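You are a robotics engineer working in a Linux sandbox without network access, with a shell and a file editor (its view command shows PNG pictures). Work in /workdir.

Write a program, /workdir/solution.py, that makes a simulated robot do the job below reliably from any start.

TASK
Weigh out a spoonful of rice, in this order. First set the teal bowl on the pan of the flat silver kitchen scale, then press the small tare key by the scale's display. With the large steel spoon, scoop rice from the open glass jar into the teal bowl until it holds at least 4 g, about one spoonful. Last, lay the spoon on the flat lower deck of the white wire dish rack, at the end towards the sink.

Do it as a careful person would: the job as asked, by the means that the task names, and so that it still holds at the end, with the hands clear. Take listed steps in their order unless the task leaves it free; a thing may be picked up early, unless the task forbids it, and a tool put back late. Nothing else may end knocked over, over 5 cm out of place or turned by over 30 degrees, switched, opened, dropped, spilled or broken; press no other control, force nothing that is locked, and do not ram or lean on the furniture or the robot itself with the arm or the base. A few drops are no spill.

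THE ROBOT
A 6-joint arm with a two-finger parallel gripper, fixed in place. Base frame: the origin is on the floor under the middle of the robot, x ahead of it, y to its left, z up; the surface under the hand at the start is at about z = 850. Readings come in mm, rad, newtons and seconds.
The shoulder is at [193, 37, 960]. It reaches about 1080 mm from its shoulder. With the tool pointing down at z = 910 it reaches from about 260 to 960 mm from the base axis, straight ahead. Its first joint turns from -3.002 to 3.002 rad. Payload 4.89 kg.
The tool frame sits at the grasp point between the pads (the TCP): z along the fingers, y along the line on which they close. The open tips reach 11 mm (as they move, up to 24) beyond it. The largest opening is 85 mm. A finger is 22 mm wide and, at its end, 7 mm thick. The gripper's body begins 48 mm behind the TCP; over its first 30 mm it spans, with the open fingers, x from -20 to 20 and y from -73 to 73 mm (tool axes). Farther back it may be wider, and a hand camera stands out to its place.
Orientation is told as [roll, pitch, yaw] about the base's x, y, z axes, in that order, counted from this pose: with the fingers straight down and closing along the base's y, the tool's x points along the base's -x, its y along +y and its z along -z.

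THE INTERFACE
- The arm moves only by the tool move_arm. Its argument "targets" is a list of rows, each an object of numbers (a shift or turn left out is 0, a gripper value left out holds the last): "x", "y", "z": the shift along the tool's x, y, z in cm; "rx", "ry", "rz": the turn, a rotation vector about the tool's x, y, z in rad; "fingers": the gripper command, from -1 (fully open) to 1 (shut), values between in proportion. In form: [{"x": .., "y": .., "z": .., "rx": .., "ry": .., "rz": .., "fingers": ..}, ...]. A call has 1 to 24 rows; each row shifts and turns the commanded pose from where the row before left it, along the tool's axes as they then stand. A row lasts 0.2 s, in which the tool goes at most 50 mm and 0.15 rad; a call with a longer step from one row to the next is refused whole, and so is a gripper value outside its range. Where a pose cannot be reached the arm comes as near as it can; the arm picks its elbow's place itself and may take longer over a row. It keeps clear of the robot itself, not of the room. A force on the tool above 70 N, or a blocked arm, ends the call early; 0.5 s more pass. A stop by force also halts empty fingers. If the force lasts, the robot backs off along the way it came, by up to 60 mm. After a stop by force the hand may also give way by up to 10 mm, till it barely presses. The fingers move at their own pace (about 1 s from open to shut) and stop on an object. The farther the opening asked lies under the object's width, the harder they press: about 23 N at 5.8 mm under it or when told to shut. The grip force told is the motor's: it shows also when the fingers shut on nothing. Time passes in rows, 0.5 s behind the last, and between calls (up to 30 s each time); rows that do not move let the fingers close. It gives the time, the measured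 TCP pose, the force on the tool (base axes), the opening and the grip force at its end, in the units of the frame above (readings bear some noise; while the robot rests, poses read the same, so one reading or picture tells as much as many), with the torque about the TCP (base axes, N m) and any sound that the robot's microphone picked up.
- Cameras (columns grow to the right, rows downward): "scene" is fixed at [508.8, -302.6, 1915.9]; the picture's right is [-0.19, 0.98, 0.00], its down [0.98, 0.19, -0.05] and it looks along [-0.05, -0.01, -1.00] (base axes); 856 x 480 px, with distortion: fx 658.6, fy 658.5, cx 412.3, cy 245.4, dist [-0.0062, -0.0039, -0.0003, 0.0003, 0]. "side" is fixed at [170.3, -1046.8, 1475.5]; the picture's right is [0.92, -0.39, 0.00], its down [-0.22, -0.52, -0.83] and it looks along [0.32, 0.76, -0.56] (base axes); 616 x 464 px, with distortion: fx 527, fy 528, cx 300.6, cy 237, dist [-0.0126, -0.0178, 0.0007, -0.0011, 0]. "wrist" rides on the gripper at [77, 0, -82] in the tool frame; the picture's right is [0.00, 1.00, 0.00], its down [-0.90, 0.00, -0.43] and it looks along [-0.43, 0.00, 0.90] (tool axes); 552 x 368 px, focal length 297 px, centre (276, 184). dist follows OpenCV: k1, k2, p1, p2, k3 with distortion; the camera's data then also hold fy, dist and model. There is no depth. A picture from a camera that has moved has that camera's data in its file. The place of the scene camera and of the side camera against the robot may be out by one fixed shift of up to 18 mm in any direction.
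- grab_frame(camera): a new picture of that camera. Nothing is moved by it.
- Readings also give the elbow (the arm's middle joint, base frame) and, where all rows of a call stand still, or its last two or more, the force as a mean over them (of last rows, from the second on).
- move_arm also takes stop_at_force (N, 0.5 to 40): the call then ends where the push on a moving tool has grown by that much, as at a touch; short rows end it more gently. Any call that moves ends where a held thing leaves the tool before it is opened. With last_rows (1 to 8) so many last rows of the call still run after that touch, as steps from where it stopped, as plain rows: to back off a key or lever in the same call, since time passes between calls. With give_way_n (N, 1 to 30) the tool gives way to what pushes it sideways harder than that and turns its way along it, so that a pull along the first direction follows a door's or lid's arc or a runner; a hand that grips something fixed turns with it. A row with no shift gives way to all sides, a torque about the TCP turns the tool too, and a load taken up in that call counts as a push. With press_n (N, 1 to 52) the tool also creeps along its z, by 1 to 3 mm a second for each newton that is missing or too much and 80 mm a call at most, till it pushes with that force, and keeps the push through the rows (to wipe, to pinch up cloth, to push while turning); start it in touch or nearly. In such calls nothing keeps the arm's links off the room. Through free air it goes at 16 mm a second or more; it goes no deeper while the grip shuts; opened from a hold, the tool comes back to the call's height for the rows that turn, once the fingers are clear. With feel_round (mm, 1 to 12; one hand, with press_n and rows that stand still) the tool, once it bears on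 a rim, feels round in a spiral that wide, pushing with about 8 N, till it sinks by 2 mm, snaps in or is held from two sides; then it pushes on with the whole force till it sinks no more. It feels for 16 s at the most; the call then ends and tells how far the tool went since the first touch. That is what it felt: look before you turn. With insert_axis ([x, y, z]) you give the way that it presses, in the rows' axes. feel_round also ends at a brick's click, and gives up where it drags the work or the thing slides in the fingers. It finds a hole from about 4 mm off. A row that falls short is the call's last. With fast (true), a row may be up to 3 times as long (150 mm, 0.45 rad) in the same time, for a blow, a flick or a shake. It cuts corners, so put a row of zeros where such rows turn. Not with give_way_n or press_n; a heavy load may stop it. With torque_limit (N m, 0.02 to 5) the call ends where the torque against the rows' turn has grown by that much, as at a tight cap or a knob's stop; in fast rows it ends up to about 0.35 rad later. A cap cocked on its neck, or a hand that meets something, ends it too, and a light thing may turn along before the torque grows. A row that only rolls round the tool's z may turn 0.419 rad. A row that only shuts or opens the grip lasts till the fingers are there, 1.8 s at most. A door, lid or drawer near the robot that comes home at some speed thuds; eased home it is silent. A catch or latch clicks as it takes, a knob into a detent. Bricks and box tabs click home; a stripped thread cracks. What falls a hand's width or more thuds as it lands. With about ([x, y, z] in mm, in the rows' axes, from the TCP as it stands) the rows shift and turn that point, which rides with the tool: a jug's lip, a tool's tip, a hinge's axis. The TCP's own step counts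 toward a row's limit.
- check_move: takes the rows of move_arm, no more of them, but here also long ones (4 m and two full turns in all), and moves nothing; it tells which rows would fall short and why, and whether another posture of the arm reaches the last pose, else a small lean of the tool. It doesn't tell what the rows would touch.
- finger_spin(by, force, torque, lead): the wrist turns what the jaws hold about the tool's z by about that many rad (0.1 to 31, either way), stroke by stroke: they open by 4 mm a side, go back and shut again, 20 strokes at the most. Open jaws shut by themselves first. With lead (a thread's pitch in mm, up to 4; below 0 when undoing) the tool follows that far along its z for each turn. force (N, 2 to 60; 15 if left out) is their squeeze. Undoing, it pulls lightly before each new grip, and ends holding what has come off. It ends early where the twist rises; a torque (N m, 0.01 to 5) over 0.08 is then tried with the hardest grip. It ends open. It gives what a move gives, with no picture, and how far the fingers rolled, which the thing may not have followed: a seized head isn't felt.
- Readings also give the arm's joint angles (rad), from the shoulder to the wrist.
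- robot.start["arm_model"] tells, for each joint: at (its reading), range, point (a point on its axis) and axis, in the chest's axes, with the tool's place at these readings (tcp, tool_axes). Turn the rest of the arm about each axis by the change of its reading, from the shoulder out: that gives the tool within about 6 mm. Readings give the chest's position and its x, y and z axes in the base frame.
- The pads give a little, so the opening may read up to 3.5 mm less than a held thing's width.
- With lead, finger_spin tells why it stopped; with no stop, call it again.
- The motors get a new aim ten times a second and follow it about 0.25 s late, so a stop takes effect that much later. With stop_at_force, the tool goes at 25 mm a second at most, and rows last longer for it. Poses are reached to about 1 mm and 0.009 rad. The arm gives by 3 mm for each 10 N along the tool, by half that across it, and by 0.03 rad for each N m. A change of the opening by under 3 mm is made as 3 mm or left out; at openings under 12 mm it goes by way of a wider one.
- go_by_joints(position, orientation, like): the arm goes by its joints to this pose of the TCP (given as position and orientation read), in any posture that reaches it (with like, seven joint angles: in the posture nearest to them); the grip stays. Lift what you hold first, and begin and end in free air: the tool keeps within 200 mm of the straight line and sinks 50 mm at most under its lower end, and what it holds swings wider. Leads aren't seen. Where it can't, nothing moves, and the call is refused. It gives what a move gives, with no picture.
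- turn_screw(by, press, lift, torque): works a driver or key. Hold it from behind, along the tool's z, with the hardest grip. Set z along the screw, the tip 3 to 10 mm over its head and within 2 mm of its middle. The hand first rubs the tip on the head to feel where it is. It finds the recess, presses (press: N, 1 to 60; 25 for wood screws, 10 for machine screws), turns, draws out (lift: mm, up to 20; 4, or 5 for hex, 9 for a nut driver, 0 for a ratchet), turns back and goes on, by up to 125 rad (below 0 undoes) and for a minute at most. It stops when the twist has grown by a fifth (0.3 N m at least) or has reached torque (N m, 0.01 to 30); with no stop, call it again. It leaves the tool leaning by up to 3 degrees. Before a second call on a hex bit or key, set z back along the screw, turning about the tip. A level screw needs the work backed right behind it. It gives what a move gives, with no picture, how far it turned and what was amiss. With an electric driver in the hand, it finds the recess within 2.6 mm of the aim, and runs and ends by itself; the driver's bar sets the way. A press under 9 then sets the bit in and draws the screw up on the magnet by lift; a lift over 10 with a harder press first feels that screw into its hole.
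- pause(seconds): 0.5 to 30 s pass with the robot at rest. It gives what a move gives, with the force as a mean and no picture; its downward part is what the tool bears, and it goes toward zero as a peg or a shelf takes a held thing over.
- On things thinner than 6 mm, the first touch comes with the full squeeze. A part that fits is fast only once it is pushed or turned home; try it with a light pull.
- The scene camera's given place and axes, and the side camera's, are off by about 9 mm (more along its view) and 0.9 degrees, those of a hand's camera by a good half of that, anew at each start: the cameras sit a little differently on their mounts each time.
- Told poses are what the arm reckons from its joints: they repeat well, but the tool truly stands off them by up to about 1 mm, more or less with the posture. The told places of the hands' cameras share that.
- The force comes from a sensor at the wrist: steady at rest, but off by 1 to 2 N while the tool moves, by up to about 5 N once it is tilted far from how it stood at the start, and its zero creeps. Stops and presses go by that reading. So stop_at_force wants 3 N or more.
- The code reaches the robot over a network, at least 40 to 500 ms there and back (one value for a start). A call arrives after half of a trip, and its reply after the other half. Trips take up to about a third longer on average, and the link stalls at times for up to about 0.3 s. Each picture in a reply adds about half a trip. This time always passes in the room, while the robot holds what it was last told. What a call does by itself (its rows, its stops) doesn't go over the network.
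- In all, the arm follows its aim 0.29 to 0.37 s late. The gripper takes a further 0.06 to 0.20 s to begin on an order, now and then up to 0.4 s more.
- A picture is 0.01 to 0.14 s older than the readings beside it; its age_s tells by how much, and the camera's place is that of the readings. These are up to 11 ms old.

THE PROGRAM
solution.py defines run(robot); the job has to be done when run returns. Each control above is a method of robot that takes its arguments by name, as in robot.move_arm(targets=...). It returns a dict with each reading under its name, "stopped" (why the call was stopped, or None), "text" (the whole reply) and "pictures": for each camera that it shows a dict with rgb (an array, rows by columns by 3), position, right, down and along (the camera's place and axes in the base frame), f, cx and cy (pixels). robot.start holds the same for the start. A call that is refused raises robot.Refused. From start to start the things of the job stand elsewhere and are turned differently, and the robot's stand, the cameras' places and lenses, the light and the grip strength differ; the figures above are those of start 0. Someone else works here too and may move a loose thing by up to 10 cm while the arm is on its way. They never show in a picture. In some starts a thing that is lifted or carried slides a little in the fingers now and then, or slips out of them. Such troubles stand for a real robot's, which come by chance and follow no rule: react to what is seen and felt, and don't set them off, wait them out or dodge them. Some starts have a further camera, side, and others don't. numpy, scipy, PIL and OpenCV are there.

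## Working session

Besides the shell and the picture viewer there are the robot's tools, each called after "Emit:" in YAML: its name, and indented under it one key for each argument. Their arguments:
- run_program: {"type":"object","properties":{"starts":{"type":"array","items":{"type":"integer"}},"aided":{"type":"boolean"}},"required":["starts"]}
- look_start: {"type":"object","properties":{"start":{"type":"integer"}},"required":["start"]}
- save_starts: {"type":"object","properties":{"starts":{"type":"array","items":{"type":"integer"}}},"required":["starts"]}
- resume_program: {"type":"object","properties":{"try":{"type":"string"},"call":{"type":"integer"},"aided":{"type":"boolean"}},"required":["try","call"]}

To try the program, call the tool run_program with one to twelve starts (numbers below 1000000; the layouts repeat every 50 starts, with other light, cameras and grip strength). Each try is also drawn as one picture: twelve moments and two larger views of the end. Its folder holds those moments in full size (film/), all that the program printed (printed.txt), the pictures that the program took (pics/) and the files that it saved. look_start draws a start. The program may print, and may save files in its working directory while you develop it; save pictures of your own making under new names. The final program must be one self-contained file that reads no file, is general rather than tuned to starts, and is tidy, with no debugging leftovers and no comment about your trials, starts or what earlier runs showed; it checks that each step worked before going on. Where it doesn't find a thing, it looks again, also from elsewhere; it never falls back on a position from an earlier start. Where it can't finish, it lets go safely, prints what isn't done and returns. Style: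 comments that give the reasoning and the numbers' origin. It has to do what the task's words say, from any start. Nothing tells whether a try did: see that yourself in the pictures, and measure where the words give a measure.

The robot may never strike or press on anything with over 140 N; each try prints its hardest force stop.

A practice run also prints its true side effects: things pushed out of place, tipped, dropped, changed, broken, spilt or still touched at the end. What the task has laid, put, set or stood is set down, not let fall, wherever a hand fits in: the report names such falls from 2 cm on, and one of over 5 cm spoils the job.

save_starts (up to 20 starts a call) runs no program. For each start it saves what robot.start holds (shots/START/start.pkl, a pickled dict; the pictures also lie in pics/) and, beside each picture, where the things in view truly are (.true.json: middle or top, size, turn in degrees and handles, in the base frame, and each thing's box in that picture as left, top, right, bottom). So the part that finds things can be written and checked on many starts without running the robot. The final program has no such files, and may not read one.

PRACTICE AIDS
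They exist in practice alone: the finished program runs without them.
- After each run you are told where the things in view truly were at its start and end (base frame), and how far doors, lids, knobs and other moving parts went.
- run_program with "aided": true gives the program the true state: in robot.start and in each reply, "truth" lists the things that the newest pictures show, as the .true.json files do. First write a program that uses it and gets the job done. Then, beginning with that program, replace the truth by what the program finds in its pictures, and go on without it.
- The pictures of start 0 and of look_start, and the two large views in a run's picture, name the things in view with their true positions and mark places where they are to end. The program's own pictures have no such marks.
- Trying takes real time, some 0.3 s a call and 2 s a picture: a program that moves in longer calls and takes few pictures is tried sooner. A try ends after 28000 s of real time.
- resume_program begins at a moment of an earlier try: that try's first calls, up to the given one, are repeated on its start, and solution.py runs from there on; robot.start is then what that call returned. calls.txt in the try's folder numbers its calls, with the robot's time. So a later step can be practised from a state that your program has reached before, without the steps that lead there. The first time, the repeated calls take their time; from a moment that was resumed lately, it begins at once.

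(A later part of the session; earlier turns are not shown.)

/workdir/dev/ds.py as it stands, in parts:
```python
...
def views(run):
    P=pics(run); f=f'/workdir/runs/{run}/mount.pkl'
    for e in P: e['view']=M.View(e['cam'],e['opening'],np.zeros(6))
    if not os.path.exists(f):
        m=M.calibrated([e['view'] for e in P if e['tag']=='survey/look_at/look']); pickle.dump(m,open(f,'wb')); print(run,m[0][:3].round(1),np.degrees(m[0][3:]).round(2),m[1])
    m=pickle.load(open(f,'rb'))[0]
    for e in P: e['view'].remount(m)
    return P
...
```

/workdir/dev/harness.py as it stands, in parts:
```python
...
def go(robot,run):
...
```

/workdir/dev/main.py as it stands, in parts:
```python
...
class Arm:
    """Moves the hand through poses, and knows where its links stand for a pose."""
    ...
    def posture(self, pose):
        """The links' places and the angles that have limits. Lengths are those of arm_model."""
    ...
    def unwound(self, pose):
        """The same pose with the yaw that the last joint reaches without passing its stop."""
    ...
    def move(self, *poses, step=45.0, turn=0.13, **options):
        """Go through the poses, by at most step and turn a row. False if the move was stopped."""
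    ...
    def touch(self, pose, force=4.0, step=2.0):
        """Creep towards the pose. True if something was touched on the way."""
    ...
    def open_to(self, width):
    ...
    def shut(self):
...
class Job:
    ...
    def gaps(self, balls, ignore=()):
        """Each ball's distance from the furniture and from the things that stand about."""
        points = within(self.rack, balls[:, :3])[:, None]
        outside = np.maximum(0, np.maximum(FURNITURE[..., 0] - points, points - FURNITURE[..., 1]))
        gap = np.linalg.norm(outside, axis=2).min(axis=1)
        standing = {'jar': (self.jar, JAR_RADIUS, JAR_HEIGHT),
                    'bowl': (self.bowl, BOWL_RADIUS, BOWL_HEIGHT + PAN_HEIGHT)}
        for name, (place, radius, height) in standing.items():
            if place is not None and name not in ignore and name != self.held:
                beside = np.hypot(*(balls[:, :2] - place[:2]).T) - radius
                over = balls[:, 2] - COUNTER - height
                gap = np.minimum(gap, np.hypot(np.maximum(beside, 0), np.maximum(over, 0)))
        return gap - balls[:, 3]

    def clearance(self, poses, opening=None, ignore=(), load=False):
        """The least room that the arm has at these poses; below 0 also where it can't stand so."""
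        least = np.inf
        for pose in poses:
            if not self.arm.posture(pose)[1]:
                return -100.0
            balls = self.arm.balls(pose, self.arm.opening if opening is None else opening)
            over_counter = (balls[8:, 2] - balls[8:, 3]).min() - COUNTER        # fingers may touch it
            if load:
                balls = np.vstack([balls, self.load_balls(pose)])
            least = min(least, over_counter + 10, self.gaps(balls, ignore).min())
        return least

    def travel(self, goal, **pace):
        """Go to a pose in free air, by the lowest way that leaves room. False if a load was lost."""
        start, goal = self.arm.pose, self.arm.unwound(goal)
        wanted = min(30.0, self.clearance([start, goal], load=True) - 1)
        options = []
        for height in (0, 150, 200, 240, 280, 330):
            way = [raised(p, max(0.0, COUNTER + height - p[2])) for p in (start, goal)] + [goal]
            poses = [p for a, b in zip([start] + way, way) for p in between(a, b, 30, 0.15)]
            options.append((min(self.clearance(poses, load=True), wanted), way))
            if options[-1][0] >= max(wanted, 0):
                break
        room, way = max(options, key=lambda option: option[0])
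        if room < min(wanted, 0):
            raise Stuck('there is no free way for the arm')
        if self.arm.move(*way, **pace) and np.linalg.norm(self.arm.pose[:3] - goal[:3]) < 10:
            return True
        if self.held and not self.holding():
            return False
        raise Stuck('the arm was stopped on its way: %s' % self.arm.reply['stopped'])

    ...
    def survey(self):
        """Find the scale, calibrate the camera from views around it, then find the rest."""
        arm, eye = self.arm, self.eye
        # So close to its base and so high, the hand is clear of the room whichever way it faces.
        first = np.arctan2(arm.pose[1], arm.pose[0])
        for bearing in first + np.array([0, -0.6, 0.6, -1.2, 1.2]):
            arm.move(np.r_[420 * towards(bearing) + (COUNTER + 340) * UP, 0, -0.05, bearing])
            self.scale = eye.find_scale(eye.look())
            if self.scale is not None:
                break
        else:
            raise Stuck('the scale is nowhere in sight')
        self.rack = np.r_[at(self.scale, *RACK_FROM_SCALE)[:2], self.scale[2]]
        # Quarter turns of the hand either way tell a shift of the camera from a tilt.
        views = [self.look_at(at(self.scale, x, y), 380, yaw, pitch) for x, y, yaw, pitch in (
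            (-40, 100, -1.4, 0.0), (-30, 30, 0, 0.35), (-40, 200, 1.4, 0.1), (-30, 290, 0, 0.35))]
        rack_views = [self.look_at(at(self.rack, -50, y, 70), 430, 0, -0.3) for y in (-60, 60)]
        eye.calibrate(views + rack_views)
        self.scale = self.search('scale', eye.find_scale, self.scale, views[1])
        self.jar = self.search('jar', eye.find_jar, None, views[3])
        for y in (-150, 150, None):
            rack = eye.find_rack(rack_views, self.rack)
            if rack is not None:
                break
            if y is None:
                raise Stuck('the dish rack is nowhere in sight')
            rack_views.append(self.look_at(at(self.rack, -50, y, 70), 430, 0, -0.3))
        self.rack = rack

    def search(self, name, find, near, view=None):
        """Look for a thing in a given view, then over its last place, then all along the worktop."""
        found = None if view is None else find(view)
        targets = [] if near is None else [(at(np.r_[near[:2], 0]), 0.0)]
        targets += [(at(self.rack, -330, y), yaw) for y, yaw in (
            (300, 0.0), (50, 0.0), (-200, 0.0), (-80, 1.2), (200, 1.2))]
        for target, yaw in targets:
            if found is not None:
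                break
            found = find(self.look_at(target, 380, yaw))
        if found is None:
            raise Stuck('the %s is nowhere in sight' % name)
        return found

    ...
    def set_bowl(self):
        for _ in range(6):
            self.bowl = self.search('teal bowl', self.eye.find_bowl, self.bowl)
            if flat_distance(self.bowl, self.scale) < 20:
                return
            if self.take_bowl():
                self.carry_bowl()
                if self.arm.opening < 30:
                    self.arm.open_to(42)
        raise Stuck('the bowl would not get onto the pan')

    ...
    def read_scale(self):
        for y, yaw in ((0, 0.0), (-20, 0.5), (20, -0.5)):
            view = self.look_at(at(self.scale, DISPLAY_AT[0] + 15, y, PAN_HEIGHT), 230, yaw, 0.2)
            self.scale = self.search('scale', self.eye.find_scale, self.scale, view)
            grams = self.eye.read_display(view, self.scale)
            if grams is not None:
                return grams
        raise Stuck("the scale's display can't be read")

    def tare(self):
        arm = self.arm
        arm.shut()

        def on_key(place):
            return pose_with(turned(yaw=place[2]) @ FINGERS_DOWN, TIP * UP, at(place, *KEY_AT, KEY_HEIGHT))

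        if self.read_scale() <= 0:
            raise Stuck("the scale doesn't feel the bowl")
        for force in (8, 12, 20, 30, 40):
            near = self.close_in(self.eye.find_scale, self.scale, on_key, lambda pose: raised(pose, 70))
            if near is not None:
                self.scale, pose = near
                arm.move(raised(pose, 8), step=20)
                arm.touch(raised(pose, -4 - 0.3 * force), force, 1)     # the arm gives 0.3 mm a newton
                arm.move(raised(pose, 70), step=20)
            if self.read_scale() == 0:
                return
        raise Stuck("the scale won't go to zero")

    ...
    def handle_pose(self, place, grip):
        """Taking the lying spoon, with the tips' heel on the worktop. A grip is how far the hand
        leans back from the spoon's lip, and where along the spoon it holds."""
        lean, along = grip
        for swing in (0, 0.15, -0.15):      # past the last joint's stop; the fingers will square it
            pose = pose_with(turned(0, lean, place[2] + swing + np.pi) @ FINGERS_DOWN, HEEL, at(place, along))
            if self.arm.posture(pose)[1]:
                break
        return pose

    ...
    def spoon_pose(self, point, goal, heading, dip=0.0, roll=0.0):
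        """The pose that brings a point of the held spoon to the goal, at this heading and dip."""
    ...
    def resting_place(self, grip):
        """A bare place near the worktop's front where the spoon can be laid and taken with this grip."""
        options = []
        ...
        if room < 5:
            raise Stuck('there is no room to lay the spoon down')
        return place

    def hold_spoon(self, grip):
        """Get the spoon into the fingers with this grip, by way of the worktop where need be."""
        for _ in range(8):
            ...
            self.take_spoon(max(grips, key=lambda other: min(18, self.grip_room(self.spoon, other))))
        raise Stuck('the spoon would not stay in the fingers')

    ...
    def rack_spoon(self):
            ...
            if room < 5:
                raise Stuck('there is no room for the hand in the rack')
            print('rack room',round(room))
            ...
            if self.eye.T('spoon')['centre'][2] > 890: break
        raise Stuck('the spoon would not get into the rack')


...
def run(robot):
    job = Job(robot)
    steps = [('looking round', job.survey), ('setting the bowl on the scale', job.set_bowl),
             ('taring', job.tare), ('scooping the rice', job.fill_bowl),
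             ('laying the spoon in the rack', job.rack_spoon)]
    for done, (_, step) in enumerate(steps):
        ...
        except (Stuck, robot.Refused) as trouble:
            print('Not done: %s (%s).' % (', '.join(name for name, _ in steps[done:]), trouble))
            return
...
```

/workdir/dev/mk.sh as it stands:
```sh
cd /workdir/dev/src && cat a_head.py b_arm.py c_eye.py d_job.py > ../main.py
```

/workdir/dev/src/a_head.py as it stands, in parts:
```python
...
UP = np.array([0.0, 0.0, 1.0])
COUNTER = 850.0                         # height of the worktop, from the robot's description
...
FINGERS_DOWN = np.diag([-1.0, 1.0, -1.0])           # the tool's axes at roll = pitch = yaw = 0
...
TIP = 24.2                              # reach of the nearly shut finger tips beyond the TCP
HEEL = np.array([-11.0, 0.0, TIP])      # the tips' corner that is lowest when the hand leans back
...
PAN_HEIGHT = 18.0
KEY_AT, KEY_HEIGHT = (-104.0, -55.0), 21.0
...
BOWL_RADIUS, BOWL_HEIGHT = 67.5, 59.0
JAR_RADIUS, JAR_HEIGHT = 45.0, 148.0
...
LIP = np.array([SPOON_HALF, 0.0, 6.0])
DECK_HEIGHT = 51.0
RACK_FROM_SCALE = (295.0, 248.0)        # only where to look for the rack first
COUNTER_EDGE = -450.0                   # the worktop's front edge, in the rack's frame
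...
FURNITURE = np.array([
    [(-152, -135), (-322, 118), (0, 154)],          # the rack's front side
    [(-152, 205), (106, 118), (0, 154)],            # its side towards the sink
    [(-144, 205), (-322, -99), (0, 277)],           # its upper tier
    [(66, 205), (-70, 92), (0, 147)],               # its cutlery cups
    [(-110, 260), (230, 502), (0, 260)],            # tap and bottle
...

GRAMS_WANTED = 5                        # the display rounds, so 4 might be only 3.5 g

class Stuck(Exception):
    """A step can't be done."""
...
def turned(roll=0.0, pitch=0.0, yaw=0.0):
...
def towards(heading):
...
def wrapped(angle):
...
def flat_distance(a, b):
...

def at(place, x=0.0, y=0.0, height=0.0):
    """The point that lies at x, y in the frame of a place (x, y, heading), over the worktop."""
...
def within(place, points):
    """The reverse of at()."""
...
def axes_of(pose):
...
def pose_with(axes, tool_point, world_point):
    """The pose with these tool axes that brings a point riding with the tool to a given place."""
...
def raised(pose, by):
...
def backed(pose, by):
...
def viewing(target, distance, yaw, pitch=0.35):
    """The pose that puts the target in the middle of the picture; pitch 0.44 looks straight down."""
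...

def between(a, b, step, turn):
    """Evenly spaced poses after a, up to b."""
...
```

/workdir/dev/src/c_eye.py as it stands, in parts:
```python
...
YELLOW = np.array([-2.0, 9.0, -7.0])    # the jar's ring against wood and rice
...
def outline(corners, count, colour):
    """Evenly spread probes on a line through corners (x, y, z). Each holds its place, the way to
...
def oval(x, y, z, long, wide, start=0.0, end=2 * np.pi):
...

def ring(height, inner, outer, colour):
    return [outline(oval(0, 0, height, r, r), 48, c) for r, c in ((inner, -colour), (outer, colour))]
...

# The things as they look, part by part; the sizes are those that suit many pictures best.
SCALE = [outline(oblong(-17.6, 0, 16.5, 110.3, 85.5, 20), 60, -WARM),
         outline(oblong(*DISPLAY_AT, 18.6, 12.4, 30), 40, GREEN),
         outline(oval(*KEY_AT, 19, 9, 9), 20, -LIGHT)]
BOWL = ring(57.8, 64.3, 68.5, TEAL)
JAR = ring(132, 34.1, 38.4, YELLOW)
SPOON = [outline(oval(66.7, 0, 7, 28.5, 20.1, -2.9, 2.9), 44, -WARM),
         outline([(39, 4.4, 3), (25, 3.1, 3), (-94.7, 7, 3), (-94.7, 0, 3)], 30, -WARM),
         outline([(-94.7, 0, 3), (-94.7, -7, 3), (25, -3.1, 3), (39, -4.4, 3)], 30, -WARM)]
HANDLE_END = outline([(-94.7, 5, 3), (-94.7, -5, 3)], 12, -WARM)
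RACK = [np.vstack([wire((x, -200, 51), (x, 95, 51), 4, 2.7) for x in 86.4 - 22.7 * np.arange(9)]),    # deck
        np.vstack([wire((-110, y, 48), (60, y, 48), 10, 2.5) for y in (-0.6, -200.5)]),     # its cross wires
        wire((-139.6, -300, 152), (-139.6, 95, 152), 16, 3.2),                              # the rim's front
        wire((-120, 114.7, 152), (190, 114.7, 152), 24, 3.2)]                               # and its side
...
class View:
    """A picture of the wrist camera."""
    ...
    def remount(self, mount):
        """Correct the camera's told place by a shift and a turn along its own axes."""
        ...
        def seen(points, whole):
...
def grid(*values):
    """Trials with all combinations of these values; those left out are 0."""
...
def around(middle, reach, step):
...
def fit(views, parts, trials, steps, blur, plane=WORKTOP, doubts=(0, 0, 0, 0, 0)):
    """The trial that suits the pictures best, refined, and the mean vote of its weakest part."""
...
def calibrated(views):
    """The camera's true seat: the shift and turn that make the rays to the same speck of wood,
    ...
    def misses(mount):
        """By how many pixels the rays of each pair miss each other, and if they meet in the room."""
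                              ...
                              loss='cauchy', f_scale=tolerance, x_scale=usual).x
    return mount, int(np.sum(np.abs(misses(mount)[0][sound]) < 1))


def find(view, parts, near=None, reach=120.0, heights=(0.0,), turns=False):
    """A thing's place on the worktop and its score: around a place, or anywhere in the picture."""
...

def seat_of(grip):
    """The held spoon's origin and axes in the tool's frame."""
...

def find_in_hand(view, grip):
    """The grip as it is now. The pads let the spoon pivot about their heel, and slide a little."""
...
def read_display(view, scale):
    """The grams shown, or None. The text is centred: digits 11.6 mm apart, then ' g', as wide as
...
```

View /workdir/dev/m1.png

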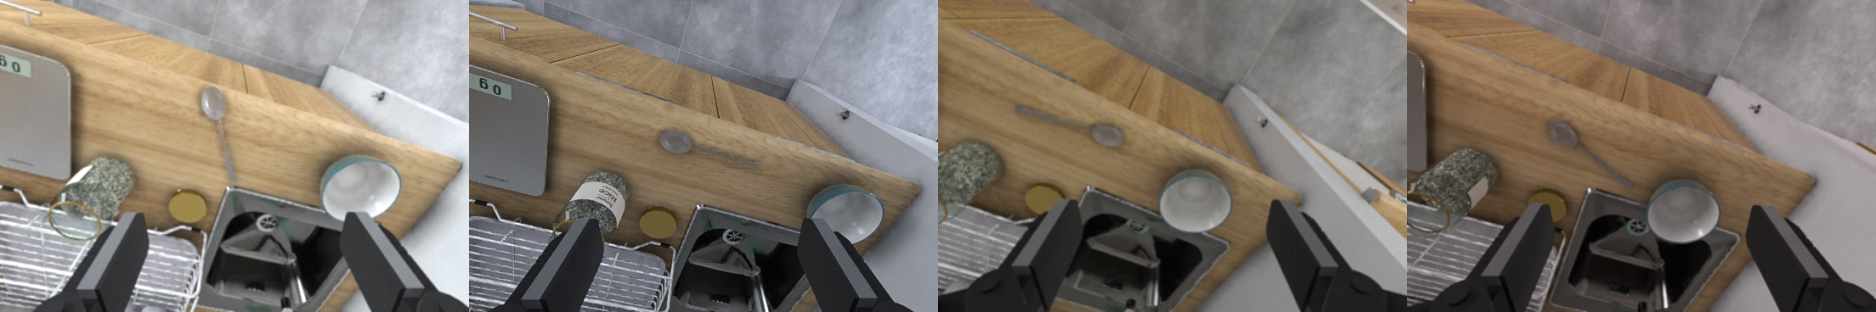

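```bash
cd /workdir/dev; python3 - <<'EOF'
s=open('src/c_eye.py').read()
a=s.index("def find(view"); b=s.index("def seat_of")
s=s[:a]+'''class Thing:
    """Something loose on the worktop, and the place (x, y, heading) where it was last seen.
    The least score lies between those of the thing itself and of anything else in the room."""

    def __init__(self, name, parts, least_score, turns=False, heights=(0.0,)):
        self.name, self.parts, self.least_score = name, parts, least_score
        self.turns, self.heights = turns, heights
        self.place = None

    def spot(self, view, rack=None, reach=np.inf, slack=0.0):
        """Find it within some reach of its last place. Slack lets its height be a little off."""
        blur = 2.5 if self.turns else 1.5
        rows, columns = view.hidden.shape
        pixels = grid(np.arange(-40, columns + 40, 1.7 * blur), np.arange(-40, rows + 40, 1.7 * blur), 1)[:, :3]
        rays = pixels @ np.linalg.inv(view.lens).T @ view.axes.T
        rays = rays[rays[:, 2] < -0.3]
        trials = []
        for height in self.heights:
            depths = (COUNTER + height + self.parts[0][0, 2] - view.position[2]) / rays[:, 2:]
            spots = view.position + depths * rays
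            if self.place is not None:
                spots = spots[np.hypot(*(spots[:, :2] - self.place[:2]).T) < reach]
            if rack is not None and not height:     # door handles and the rack's feet look like spoons
                x, y, _ = within(rack, spots).T
                spots = spots[(x > COUNTER_EDGE - 10) & ((x < -170) | (np.abs(y + 100) > 240))]
            trials.append(np.c_[spots[:, :2], np.tile((0, height, 0), (len(spots), 1))])
        trials = np.float32(np.vstack(trials))
        if not len(trials):
            return False
        if self.turns:
            trials = (trials[:, None] + grid(0, 0, np.arange(64) * np.pi / 32)).reshape(-1, 5)
        step = 1.7 * blur * np.median(depths) / view.lens[0, 0]
        found, score = fit([view], self.parts, trials, (step, step, 0.08 * self.turns, slack, 0), blur)
        # Steel may mirror the wood around it: just where it was before, half the proof will do.
        unmoved = self.place is not None and apart(found, self.place) < 5
        if score < self.least_score / (2 if unmoved else 1):
            return False
        self.place = np.array(found[:3], float)
        return True


'''+s[b:]
s=s.replace("HANDLE_END =","LID = [outline(oval(0, 0, 15, 38, 38), 48, YELLOW)]\nHANDLE_END =")
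s=s.replace("def ring(height",'''def colourless(parts):
    return [np.c_[part[:, :6], 0 * part[:, 6:]] for part in parts]


def ring(height''')
open('src/c_eye.py','w').write(s)
s=open('src/a_head.py').read()
s=s.replace("def at(place",'''def apart(a, b):
    """How far two places are apart; a turn counts by what it does 80 mm from the middle."""
    return flat_distance(a, b) + 80 * abs(wrapped(a[2] - b[2]))


def at(place''')
s=s.replace("GRAMS_WANTED =",'''# A grip on the spoon is how far the hand leans back from the lip, and where along the spoon it
# holds. Scooping wants the hand out of the jar's way, the narrow rack wants it upright.
SCOOPING_GRIP = (0.97, -64.0)
RACK_GRIP = (0.1, -45.0)

# The way of the spoon's lip as (ahead of the vessel's axis, over the worktop, dip in degrees).
# The jar is 84 mm wide inside and filled to 80; from 100 to 118 it narrows to a neck of 64. The
# spoon goes in steeply, crosses to the far wall, and rises as flat as the near rim lets it.
OVER_JAR = (45, 195, 60)                # here the camera sees all of the jar's ring
INTO_JAR = [(5, 170, 70), (5, 85, 70)]
THROUGH_RICE = [(14, 70, 62), (30, 62, 59), (37, 68, 54), (37, 82, 49)]
OUT_OF_JAR = [(35, 96, 44), (27, 108, 41), (25.5, 120, 33), (25.5, 130, 24), (25.5, 142, 13), (25.5, 157, 0),
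              (25.5, 195, 3)]
# Pouring keeps the fingers 170 high, over the jar beside the scale, and the lip well inside the bowl.
POURING = [(12, 195, 3), (12, 135, 12), (12, 100, 25), (8, 70, 40), (0, 55, 60), (-5, 55, 80), (-5, 55, 95)]

GRAMS_WANTED =''')
open('src/a_head.py','w').write(s)
EOF
python3 -c "
import numpy as np
for x,z in ((14,70),(30,62),(37,68),(37,82),(35,96),(27,108),(25.5,120),(25.5,130),(25.5,142),(25.5,157)):
    print(x,z,round(np.degrees(np.arctan2(148-z,x+29)+np.arcsin(6/np.hypot(148-z,x+29))),1))
"; grep -n "def theta" -A8 sc.py; grep -n "def scoop" -A32 sc.py
cat > src/d_job.py <<'EOF'


# ---------------------------------------------------------------- the job

class Job:
    def __init__(self, robot):
        self.robot, self.arm = robot, Arm(robot)
        self.mount, self.view = np.zeros(6), None
        self.scale = Thing('scale', SCALE, 0.3, turns=True)
        self.bowl = Thing('teal bowl', BOWL, 0.25, heights=(0.0, PAN_HEIGHT))
        self.jar = Thing('jar', JAR, 0.25)
        self.lid = Thing('lid', LID, 0.5)
        self.spoon = Thing('spoon', SPOON, 0.3, turns=True)
        self.rack = None
        self.held = None                # the bowl or the spoon
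        self.bowl_seat = None           # the held bowl's foot and axes, in the tool's frame
        self.taken = self.grip = None   # the grip on the spoon: as it was taken, and as last seen

    # ---- keeping clear

    def load_balls(self, pose, droop):
        """Balls that cover what the hand holds; the spoon also as it would hang if it drooped."""
        if self.held is self.spoon:
            balls = np.array([(x, 0, 3, 7) for x in range(-88, 40, 21)] + [(58, 0, 4, 18), (77, 0, 4, 18)])
            seats = [seat_of(np.add(self.grip, (more, 0))) for more in (0, droop)]
        else:
            balls = np.array([(*(r * towards(a))[:2], z, 12) for a in np.arange(12) * np.pi / 6
                              for r, z in ((57, 49), (48, 28), (28, 11))])
            seats = [self.bowl_seat]
        return np.vstack([np.c_[pose[:3] + (origin + balls[:, :3] @ axes.T) @ axes_of(pose).T, balls[:, 3]]
                          for origin, axes in seats])

    def gaps(self, balls, ignore=None):
        """Each ball's distance from the furniture and from the things that stand about."""
        points = within(self.rack, balls[:, :3])[:, None]
        outside = np.maximum(0, np.maximum(FURNITURE[..., 0] - points, points - FURNITURE[..., 1]))
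        gap = np.linalg.norm(outside, axis=2).min(axis=1)
        for thing, radius, height in ((self.jar, JAR_RADIUS, JAR_HEIGHT), (self.lid, 39, 15),
                                      (self.bowl, BOWL_RADIUS, BOWL_HEIGHT + PAN_HEIGHT)):
            if thing.place is not None and thing not in (ignore, self.held):
                beside = np.hypot(*(balls[:, :2] - thing.place[:2]).T) - radius
                over = balls[:, 2] - COUNTER - height
                gap = np.minimum(gap, np.hypot(np.maximum(beside, 0), np.maximum(over, 0)))
        return gap - balls[:, 3]

    def room(self, poses, opening=None, ignore=None, load=False, droop=0.0):
        """The least room that the arm has at these poses; below 0 also where it can't stand so."""
        least = np.inf
        for pose in poses:
            if not self.arm.posture(pose)[1]:
                return -100.0
            balls = self.arm.balls(pose, self.arm.opening if opening is None else opening)
            over_counter = (balls[8:, 2] - balls[8:, 3]).min() - COUNTER        # fingers may touch it
            if load and self.held:
                balls = np.vstack([balls, self.load_balls(pose, droop)])
            least = min(least, over_counter + 10, self.gaps(balls, ignore).min())
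        return least

    def travel(self, goal, **pace):
        """Go to a pose in free air, by the lowest way that leaves room. False if a load was lost."""
        start, goal = self.arm.pose, self.arm.unwound(goal)
        wanted = min(30.0, self.room([start, goal], load=True, droop=0.15) - 1)
        options = []
        for height in (0, 150, 200, 240, 280, 330):
            way = [raised(p, max(0.0, COUNTER + height - p[2])) for p in (start, goal)] + [goal]
            poses = [p for a, b in zip([start] + way, way) for p in between(a, b, 30, 0.15)]
            options.append((min(self.room(poses, load=True, droop=0.15), wanted), way))
            if options[-1][0] >= wanted:
                break
        room, way = max(options, key=lambda option: option[0])
        if room < min(wanted, 0) or room <= -100:
            raise Stuck('there is no free way for the arm')
        if self.arm.move(*way, **pace) and np.linalg.norm(self.arm.pose[:3] - goal[:3]) < 10:
            return True
        if self.held and not self.holding():
            return False
        raise Stuck('the arm was stopped on its way')

    def holding(self):
        """Whether something is still between the shut fingers: rim and handle keep them 4 mm apart."""
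        if self.held and self.arm.opening < 1.5:
            self.held = None
        return self.held is not None

    # ---- finding things

    def look(self):
        self.view = View(self.robot.grab_frame(camera='wrist')['pictures']['wrist'], self.arm.opening, self.mount)
        return self.view

    def look_at(self, target, distance=380.0, yaw=0.0, pitch=0.35):
        self.travel(viewing(target, distance, self.rack[2] + yaw, pitch))
        return self.look()

    def sees(self, thing):
        """Whether the last picture shows the thing near its last place, which is then corrected."""
        return thing.spot(self.view, self.rack, reach=120)

    def search(self, thing):
        """Look for a thing over its last place, then all along the worktop."""
        targets = [(at(self.rack, -330, y), yaw) for y, yaw in (
            (200, 0.0), (-20, 0.0), (-220, 0.0), (360, 0.0), (-80, 1.2), (200, 1.2), (60, -1.2))]
        if thing.place is not None:     # aiming past it keeps the fingers out of the line of sight
            targets.insert(0, (at(thing.place) + 40 * towards(self.rack[2]), 0.0))
        for target, yaw in targets:
            pose = viewing(target, 420 if self.held else 380, self.rack[2] + yaw)
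            if self.room([pose], load=True) > 10:
                self.travel(pose)
                if thing.spot(self.look(), self.rack):
                    return
        raise Stuck('the %s is nowhere in sight' % thing.name)

    def survey(self):
        """Find the scale, calibrate the camera from views around it, then find the rest."""
        arm = self.arm
        arm.open_to(85)
        # So close to its base and so high, the hand is clear of the room whichever way it faces.
        first = np.arctan2(arm.pose[1], arm.pose[0])
        for bearing in first + np.array([0, -0.5, -1.0, 0.5, 1.0]):
            arm.move(np.r_[420 * towards(bearing) + (COUNTER + 340) * UP, 0, -0.05, bearing])
            if self.scale.spot(self.look(), slack=3):
                break
        else:
            raise Stuck('the scale is nowhere in sight')
        scale = self.scale.place
        self.rack = np.r_[at(scale, *RACK_FROM_SCALE)[:2], scale[2]]
        # Quarter turns of the hand either way tell a shift of the camera from a tilt.
        views = [self.look_at(at(scale, x, y), 380, yaw, pitch) for x, y, yaw, pitch in (
            (-40, 100, -1.4, 0.0), (-30, 30, 0, 0.35), (-40, 200, 1.4, 0.1), (-30, 290, 0, 0.35))]
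        rack_views = [self.look_at(at(self.rack, -50, y, 70), 430, 0, -0.3) for y in (-60, 60)]
        self.mount = calibrated(views + rack_views)
        for view in views + rack_views:
            view.remount(self.mount)
        for y in (-160, 160, None):
            trials = grid(*(around(*axis) for axis in zip(self.rack, (140, 140, 0.12), (3, 3, 0.02))))
            rack, score = fit(rack_views[-2:], RACK, trials, (3, 3, 0.02, 0, 0), 1.5)
            if score > 0.2:
                break
            if y is None:
                raise Stuck('the dish rack is nowhere in sight')
            rack_views.append(self.look_at(at(self.rack, -50, y, 70), 430, 0, -0.3))
        self.rack = np.array(rack[:3], float)
        for thing, order in ((self.scale, (1, 0)), (self.jar, (2, 0, 3, 1)), (self.spoon, (3, 2))):
            if not any(thing.spot(views[k], self.rack) for k in order):
                self.search(thing)
        self.lid.spot(rack_views[1], self.rack)

    def close_in(self, thing, pose_for, hover):
        """Hover by a thing till a fresh picture shows it where it was thought to be, then give the
        pose for it. None if it has gone or can't be reached."""
        for _ in range(4):
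            before, pose = thing.place, pose_for(thing.place)
            if pose is None or not self.travel(hover(pose), step=30 if self.held else 45):
                return None
            self.look()
            if not self.sees(thing):
                return None
            if apart(thing.place, before) < 6:
                return pose_for(thing.place)
        return None

    def unmoved(self, thing):
        """A last look before the fingers shut."""
        before = thing.place
        self.look()
        return self.sees(thing) and apart(thing.place, before) < 7

    # ---- the bowl

    def pinch_pose(self, foot):
        """Pinching the bowl's wall, from the side away from the sink or the nearest that has room.
        The wall flares by 0.3 rad and is 63 mm from the bowl's axis at 53 mm height; the pads lie
        flat on it, so the bowl hangs level."""
        options = []
        for swing in (0, 0.5, -0.5, 1.0, -1.0, 1.5, -1.5, 2.0, -2.0):
            yaw = self.rack[2] + swing
            pose = pose_with(turned(0.3, 0, yaw) @ FINGERS_DOWN, np.zeros(3),
                             foot + 63 * towards(yaw - np.pi / 2) + 53 * UP)
            options.append((min(25, self.room([pose, backed(pose, 70)], 42, self.bowl)), pose))
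        room, pose = max(options, key=lambda option: option[0])
        return pose if room > 3 else None

    def bowl_foot(self, place):
        on_scale = np.all(np.abs(within(self.scale.place, at(place))[:2] - (-18, 0)) < (110, 85))
        return at(place, height=PAN_HEIGHT * on_scale)

    def take_bowl(self):
        arm = self.arm
        arm.open_to(42)
        pose = self.close_in(self.bowl, lambda place: self.pinch_pose(self.bowl_foot(place)),
                             lambda pose: backed(pose, 70))
        if pose is None:
            return False
        arm.move(backed(pose, 45))
        if not arm.touch(pose, 5, 5) and self.unmoved(self.bowl):
            arm.shut()
            self.held = self.bowl
            axes = axes_of(arm.pose)
            self.bowl_seat = axes.T @ (self.bowl_foot(self.bowl.place) - arm.pose[:3]), axes.T
            if self.holding() and arm.move(raised(arm.pose, 30), step=15) and self.holding():
                return True
            self.held = None
            arm.open_to(42)
        arm.move(backed(arm.pose, 80), step=20)
        return False

    def put_bowl(self, foot):
        """Lower the bowl till it stands, and let go. It may have sunk a few mm in the fingers."""
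        arm = self.arm
        origin, axes = self.bowl_seat
        tool = axes_of(arm.pose)
        down = pose_with(Rotation.align_vectors([UP], [tool @ axes[:, 2]])[0].as_matrix() @ tool, origin, foot)
        if self.travel(raised(down, 40), step=30) and arm.move(raised(down, 18), step=12):
            arm.touch(raised(down, -10))
            self.bowl.place = np.r_[foot[:2], 0]
        self.held = None
        arm.open_to(36)
        arm.move(backed(arm.pose, 70), step=20)

    def set_bowl(self):
        for _ in range(7):
            if self.holding():          # from a little short of the pan, the display is in view too
                if self.close_in(self.scale, lambda place: self.pinch_pose(at(place, height=PAN_HEIGHT)),
                                 lambda pose: raised(pose, 50) - np.r_[55 * towards(self.rack[2]), 0, 0, 0]) is not None:
                    self.put_bowl(at(self.scale.place, height=PAN_HEIGHT))
                elif self.holding():
                    self.search(self.scale)
                continue
            self.search(self.bowl)
            self.sees(self.scale)
            if flat_distance(self.bowl.place, self.scale.place) < 20:
                return
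            self.take_bowl()
        raise Stuck('the bowl would not get onto the pan')

    # ---- the scale

    def read_scale(self):
        """Read the display; a held spoon is kept pointing along the worktop, beside the display."""
        for swing in (0, 0.3, -0.3, None, 0, 0.3):
            if swing is None:
                self.search(self.scale)
                continue
            if self.held:
                self.look_at(at(self.scale.place, -45, -15, PAN_HEIGHT), 340, np.pi / 2 + swing, 0.45)
            else:
                self.look_at(at(self.scale.place, -90, 0, PAN_HEIGHT), 230, swing, 0.2)
            grams = read_display(self.view, self.scale.place) if self.sees(self.scale) else None
            if grams is not None:
                return grams
        raise Stuck("the scale's display can't be read")

    def tare(self):
        arm = self.arm
        arm.shut()

        def on_key(place):
            return pose_with(turned(yaw=place[2]) @ FINGERS_DOWN, TIP * UP, at(place, *KEY_AT, KEY_HEIGHT))

        self.read_scale()
        for force in (8, 12, 20, 30, 40):
            pose = self.close_in(self.scale, on_key, lambda pose: raised(pose, 70))
            if pose is not None:
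                arm.move(raised(pose, 8), step=20)
                arm.touch(raised(pose, -4 - 0.3 * force), force, 1)     # the arm gives 0.3 mm a newton
                arm.move(raised(pose, 70), step=20)
            if self.read_scale() == 0:
                return
        raise Stuck("the scale won't go to zero")

    # ---- the spoon

    def handle_pose(self, place, grip):
        """Taking the lying spoon, with the tips' heel on the worktop."""
        lean, along = grip
        for swing in (0, 0.15, -0.15):      # past the last joint's stop; the fingers will square it
            pose = pose_with(turned(0, lean, place[2] + swing + np.pi) @ FINGERS_DOWN, HEEL, at(place, along))
            if self.arm.posture(pose)[1]:
                break
        return pose

    def grip_room(self, place, grip):
        if within(self.rack, at(place, grip[1]))[0] < COUNTER_EDGE + 20:
            return -100.0
        pose = self.handle_pose(place, grip)
        return self.room([pose, raised(pose, 40), raised(pose, 80)], 26)

    def take_spoon(self, grip):
        arm = self.arm
        arm.open_to(26)
        pose = self.close_in(self.spoon,
                             lambda place: self.handle_pose(place, grip) if self.grip_room(place, grip) > 5 else None,
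                             lambda pose: raised(pose, 40))
        if pose is None:
            return False
        arm.move(raised(pose, 10), step=15)
        # The handle is 2 mm thick, so the tips feel for the worktop and shut just over it.
        if arm.touch(raised(pose, -6), 4, 1.5) and abs(arm.pose[2] - pose[2]) < 3 and self.unmoved(self.spoon):
            arm.move(raised(arm.pose, 0.3))
            arm.shut()
            self.held = self.spoon
            self.taken = self.grip = grip[0], within(self.spoon.place, arm.pose[:3] + axes_of(arm.pose) @ HEEL)[0]
            if self.holding() and arm.move(raised(arm.pose, 40), step=10) and self.holding():
                return True
            self.held = None
            arm.open_to(26)
        arm.move(raised(arm.pose, 40), step=15)
        return False

    def grip_seen(self):
        """Whether the last picture shows how the spoon sits in the fingers; the grip is corrected."""
        if not self.holding():
            return False
        grip, score = find_in_hand(self.view, self.grip)
        if score > 0.08:
            self.grip = grip
        return score > 0.08

    def lay_spoon(self, place, in_rack=False):
        """Set the held spoon down flat and let go. False if it was lost before. The hand leans as
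        when it took the spoon, so whatever is under a drooping spoon pushes it back up."""
        arm = self.arm
        down = laying_pose(self.taken, place, in_rack)
        hover = 150 if in_rack else 45 + 160 * max(0, self.grip[0] - self.taken[0])
        if not (self.travel(raised(down, hover), step=30) and arm.move(raised(down, 10), step=15)):
            return False
        if not arm.touch(raised(down, 0 if in_rack else -10), 3.5, 1.5) and not in_rack:
            raise Stuck('the spoon met no worktop')
        arm.move(raised(arm.pose, 0.5))
        self.held, self.spoon.place = None, place
        arm.open_to(24)
        arm.move(raised(arm.pose, 60), step=15)
        return True

    def resting_place(self, grip):
        """A bare place near the worktop's front where the spoon can be laid and taken with this grip."""
        options = []
        for y, swing, x in itertools.product((110, 80, 140, 50, 190), (0.3, 0, 0.6), (70, 95)):
            place = np.r_[at(self.rack, COUNTER_EDGE + x, y)[:2], self.rack[2] - np.pi / 2 + swing]
            pose = laying_pose(self.taken, place)
            room = min(self.grip_room(place, grip), self.room([pose, raised(pose, 40)], 24, load=True))
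            options.append((min(room, 18), place))
        room, place = max(options, key=lambda option: option[0])
        if room < 5:
            raise Stuck('there is no room to lay the spoon down')
        return place

    def hold_spoon(self, grip):
        """Get the spoon into the fingers with this grip, by way of the worktop where need be."""
        for _ in range(8):
            if not (self.holding() and self.lay_spoon(self.resting_place(grip))):
                self.search(self.spoon)
                self.sees(self.jar)
            if self.grip_room(self.spoon.place, grip) > 8:
                if self.take_spoon(grip):
                    return
                continue
            others = itertools.product((0.3, 0.55, 0, 0.9, -0.3), (-40, -64, -15, 15))
            self.take_spoon(max(others, key=lambda other: min(18, self.grip_room(self.spoon.place, other))))
        raise Stuck('the spoon would not stay in the fingers')

    # ---- the rice

    def lip_poses(self, vessel, heading, way):
        frame = np.r_[vessel.place[:2], heading]
        return [spoon_pose(self.grip, LIP, at(frame, ahead, 0, height), heading, np.radians(dip))
                for ahead, height, dip in way]

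    def come_over(self, vessel, first, way, **pace):
        """Bring the spoon over a vessel and look at both till they are where they were thought to
        be. Gives the heading for the way on: away from the sink, or the nearest that has room."""
        for _ in range(4):
            room, heading = max(((min(12, self.room(self.lip_poses(vessel, h, [first] + way), ignore=vessel)), h)
                                 for h in self.rack[2] - np.pi / 2 + np.array([0, 0.3, -0.3, 0.6, -0.6, 0.9, 1.2])),
                                key=lambda option: option[0])
            if room < 3:
                raise Stuck('there is no room for the hand by the %s' % vessel.name)
            before = vessel.place
            if not self.travel(self.lip_poses(vessel, heading, [first])[0], **pace):
                return None
            self.look()
            if not self.sees(vessel):
                self.search(vessel)
            elif self.grip_seen() and apart(vessel.place, before) < 6:
                return heading
        return None

    def scoop(self, deeper):
        """Bring up a spoonful. False if that has to be begun anew."""
        arm = self.arm
        through = [(ahead, height - deeper, dip + 0.4 * deeper) for ahead, height, dip in THROUGH_RICE[:3]]
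        way = INTO_JAR + through + THROUGH_RICE[3:] + OUT_OF_JAR
        heading = self.come_over(self.jar, OVER_JAR, way, step=30)
        if heading is None:
            return False
        poses = self.lip_poses(self.jar, heading, way)
        if (arm.move(poses[0], step=15) and not arm.touch(poses[1], 5, 5)
                and arm.move(*poses[2:-1], step=4, turn=0.04, stop_at_force=8) and arm.move(poses[-1], step=10)):
            self.look()
            return self.grip_seen() or self.holding()
        if self.holding():              # it met the glass: out again the way it came in
            here = min(range(len(poses)), key=lambda k: np.linalg.norm(poses[k][:3] - arm.pose[:3]))
            arm.move(*poses[:max(here, 1)][::-1], step=6, turn=0.06)
        return False

    def pour(self):
        heading = self.come_over(self.bowl, POURING[0], POURING, step=15, turn=0.05)
        if heading is not None:
            poses = self.lip_poses(self.bowl, heading, POURING)
            if self.arm.move(*poses[:2], step=12) and self.arm.move(*poses[2:], step=12, turn=0.08):
                self.arm.move(raised(poses[-1], 100), step=25)

    def fill_bowl(self):
        grams, deeper = 0, 0
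        for _ in range(10):
            if not self.holding() or self.grip[0] > SCOOPING_GRIP[0] + 0.25 or self.taken[0] != SCOOPING_GRIP[0]:
                self.hold_spoon(SCOOPING_GRIP)
            if self.scoop(deeper):
                self.pour()
                before, grams = grams, self.read_scale()
                print('The scale shows %d g.' % grams)
                if grams >= GRAMS_WANTED:
                    return
                if grams <= before:
                    deeper = min(deeper + 8, 24)
        raise Stuck('too little rice came up')

    # ---- putting away

    def place_on_deck(self):
        """Across the wires, so that nothing slips between them, and where the hand has most room."""
        options = []
        for y, x, swing in itertools.product((4, -4, 12), (-16, -23, -9), (-0.95, -0.8)):
            place = np.r_[at(self.rack, x, y)[:2], self.rack[2] + swing]
            pose = laying_pose(self.taken, place, in_rack=True)
            options.append((self.room([raised(pose, h) for h in (0, 40, 80, 130)], 24, load=True), place))
        room, place = max(options, key=lambda option: option[0])
        if room < 5:
            raise Stuck('there is no room for the hand in the rack')
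        return place

    def rack_spoon(self):
        arm = self.arm
        for _ in range(3):
            self.hold_spoon(RACK_GRIP)
            if self.lay_spoon(self.place_on_deck(), in_rack=True):
                self.look()
                arm.move(raised(arm.pose, 90), step=20)
                self.look()
                self.look_at(at(self.rack, -20, 0, DECK_HEIGHT), 400, 0, -0.2)
                return
        raise Stuck('the spoon would not get into the rack')

    def let_go(self):
        """Put down what the hand holds, on the worktop if it can, else on whatever is below."""
        arm = self.arm
        try:
            if self.holding() and self.held is self.spoon:
                self.lay_spoon(self.resting_place(self.taken))
            elif self.held:
                self.put_bowl(self.bowl_foot(self.bowl.place))
        except (Stuck, self.robot.Refused):
            arm.touch(raised(arm.pose, COUNTER - arm.pose[2]), 4, 5)
            self.held = None
            arm.open_to(30)
        arm.move(raised(arm.pose, max(0, COUNTER + 220 - arm.pose[2])), step=15)


def run(robot):
    job = Job(robot)
    steps = [('looking round', job.survey), ('setting the bowl on the scale', job.set_bowl),
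             ('taring', job.tare), ('scooping the rice', job.fill_bowl),
             ('laying the spoon in the rack', job.rack_spoon)]
    for done, (_, step) in enumerate(steps):
        try:
            step()
        except (Stuck, robot.Refused) as trouble:
            job.let_go()
            print('Not done: %s (%s).' % (', '.join(name for name, _ in steps[done:]), trouble))
            return
    print('Done.')
EOF
python3 - <<'EOF'
s=open('src/c_eye.py').read()
a=s.index("def seat_of"); b=s.index("def find_in_hand")
seat=s[a:b]; s=s[:a]+s[b:]
s=s.replace("    return mount, int(np.sum(np.abs(misses(mount)[0][sound]) < 1))","""    if np.sum(np.abs(misses(mount)[0][sound]) < 1) < 60:
        raise Stuck('the pictures have too little in common')
    return mount""")
open('src/c_eye.py','w').write(s)
s=open('src/a_head.py').read()
s=s.replace("def between(",seat+'''def spoon_pose(grip, point, goal, heading, dip=0.0, roll=0.0):
    """The pose that brings a point of the held spoon to the goal, at this heading and dip."""
    origin, axes = seat_of(grip)
    return pose_with(turned(roll, dip, heading) @ axes.T, origin + axes @ point, goal)


def laying_pose(grip, place, in_rack=False):
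    """In the rack the hand leans away from the upper tier and stays 6 mm over the wires."""
    height, roll = (DECK_HEIGHT + 6.5, 0.2) if in_rack else (0.0, 0.0)
    return spoon_pose(grip, np.zeros(3), at(place, height=height), place[2], 0, roll)


def between(''')
open('src/a_head.py','w').write(s)
s=open('ds.py').read()
s=s.replace("m=M.calibrated([e['view'] for e in P if e['tag']=='survey/look_at/look']);","m=M.calibrated([e['view'] for e in P if e['tag']=='survey/look_at/look'][:6]),0;")
open('ds.py','w').write(s)
EOF
sh mk.sh; python3 -c "import main"
```

```text
14 70 65.0
30 62 58.8
37 68 53.8
37 82 48.7
35 96 43.3
27 108 40.5
25.5 120 32.8
25.5 130 24.3
25.5 142 12.6
25.5 157 -3.1
12:def theta(x,z,piv=-29.0):
13-    dx,dz=x-piv,998-z
14-    return np.degrees(np.arctan2(dz,dx)+np.arcsin(6/np.hypot(dx,dz)))
15-def pour(a,show=True):
16-    a.go(*pose(29,1018,0),step=5,turn=0.05)
17-    if show: a.look()
18-    a.go(*pose(10,1018,0,pan),step=15,turn=0.05)
19-    a.path([pose(12,985,12,pan),pose(12,950,25,pan),pose(8,920,40,pan),pose(0,905,60,pan),pose(-5,905,75,pan)],step=6,turn=0.05)
20-    a.robot.pause(seconds=0.5)
44:def scoop(a,pts,**kw):
45-    for p in pts:
46-        x,z=p[:2]; th=p[2] if len(p)>2 else theta(x,z)
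47-        a.go(*pose(x,z,th),**(kw or dict(step=4,turn=0.04))); print(x,z,round(th),state(a))
```

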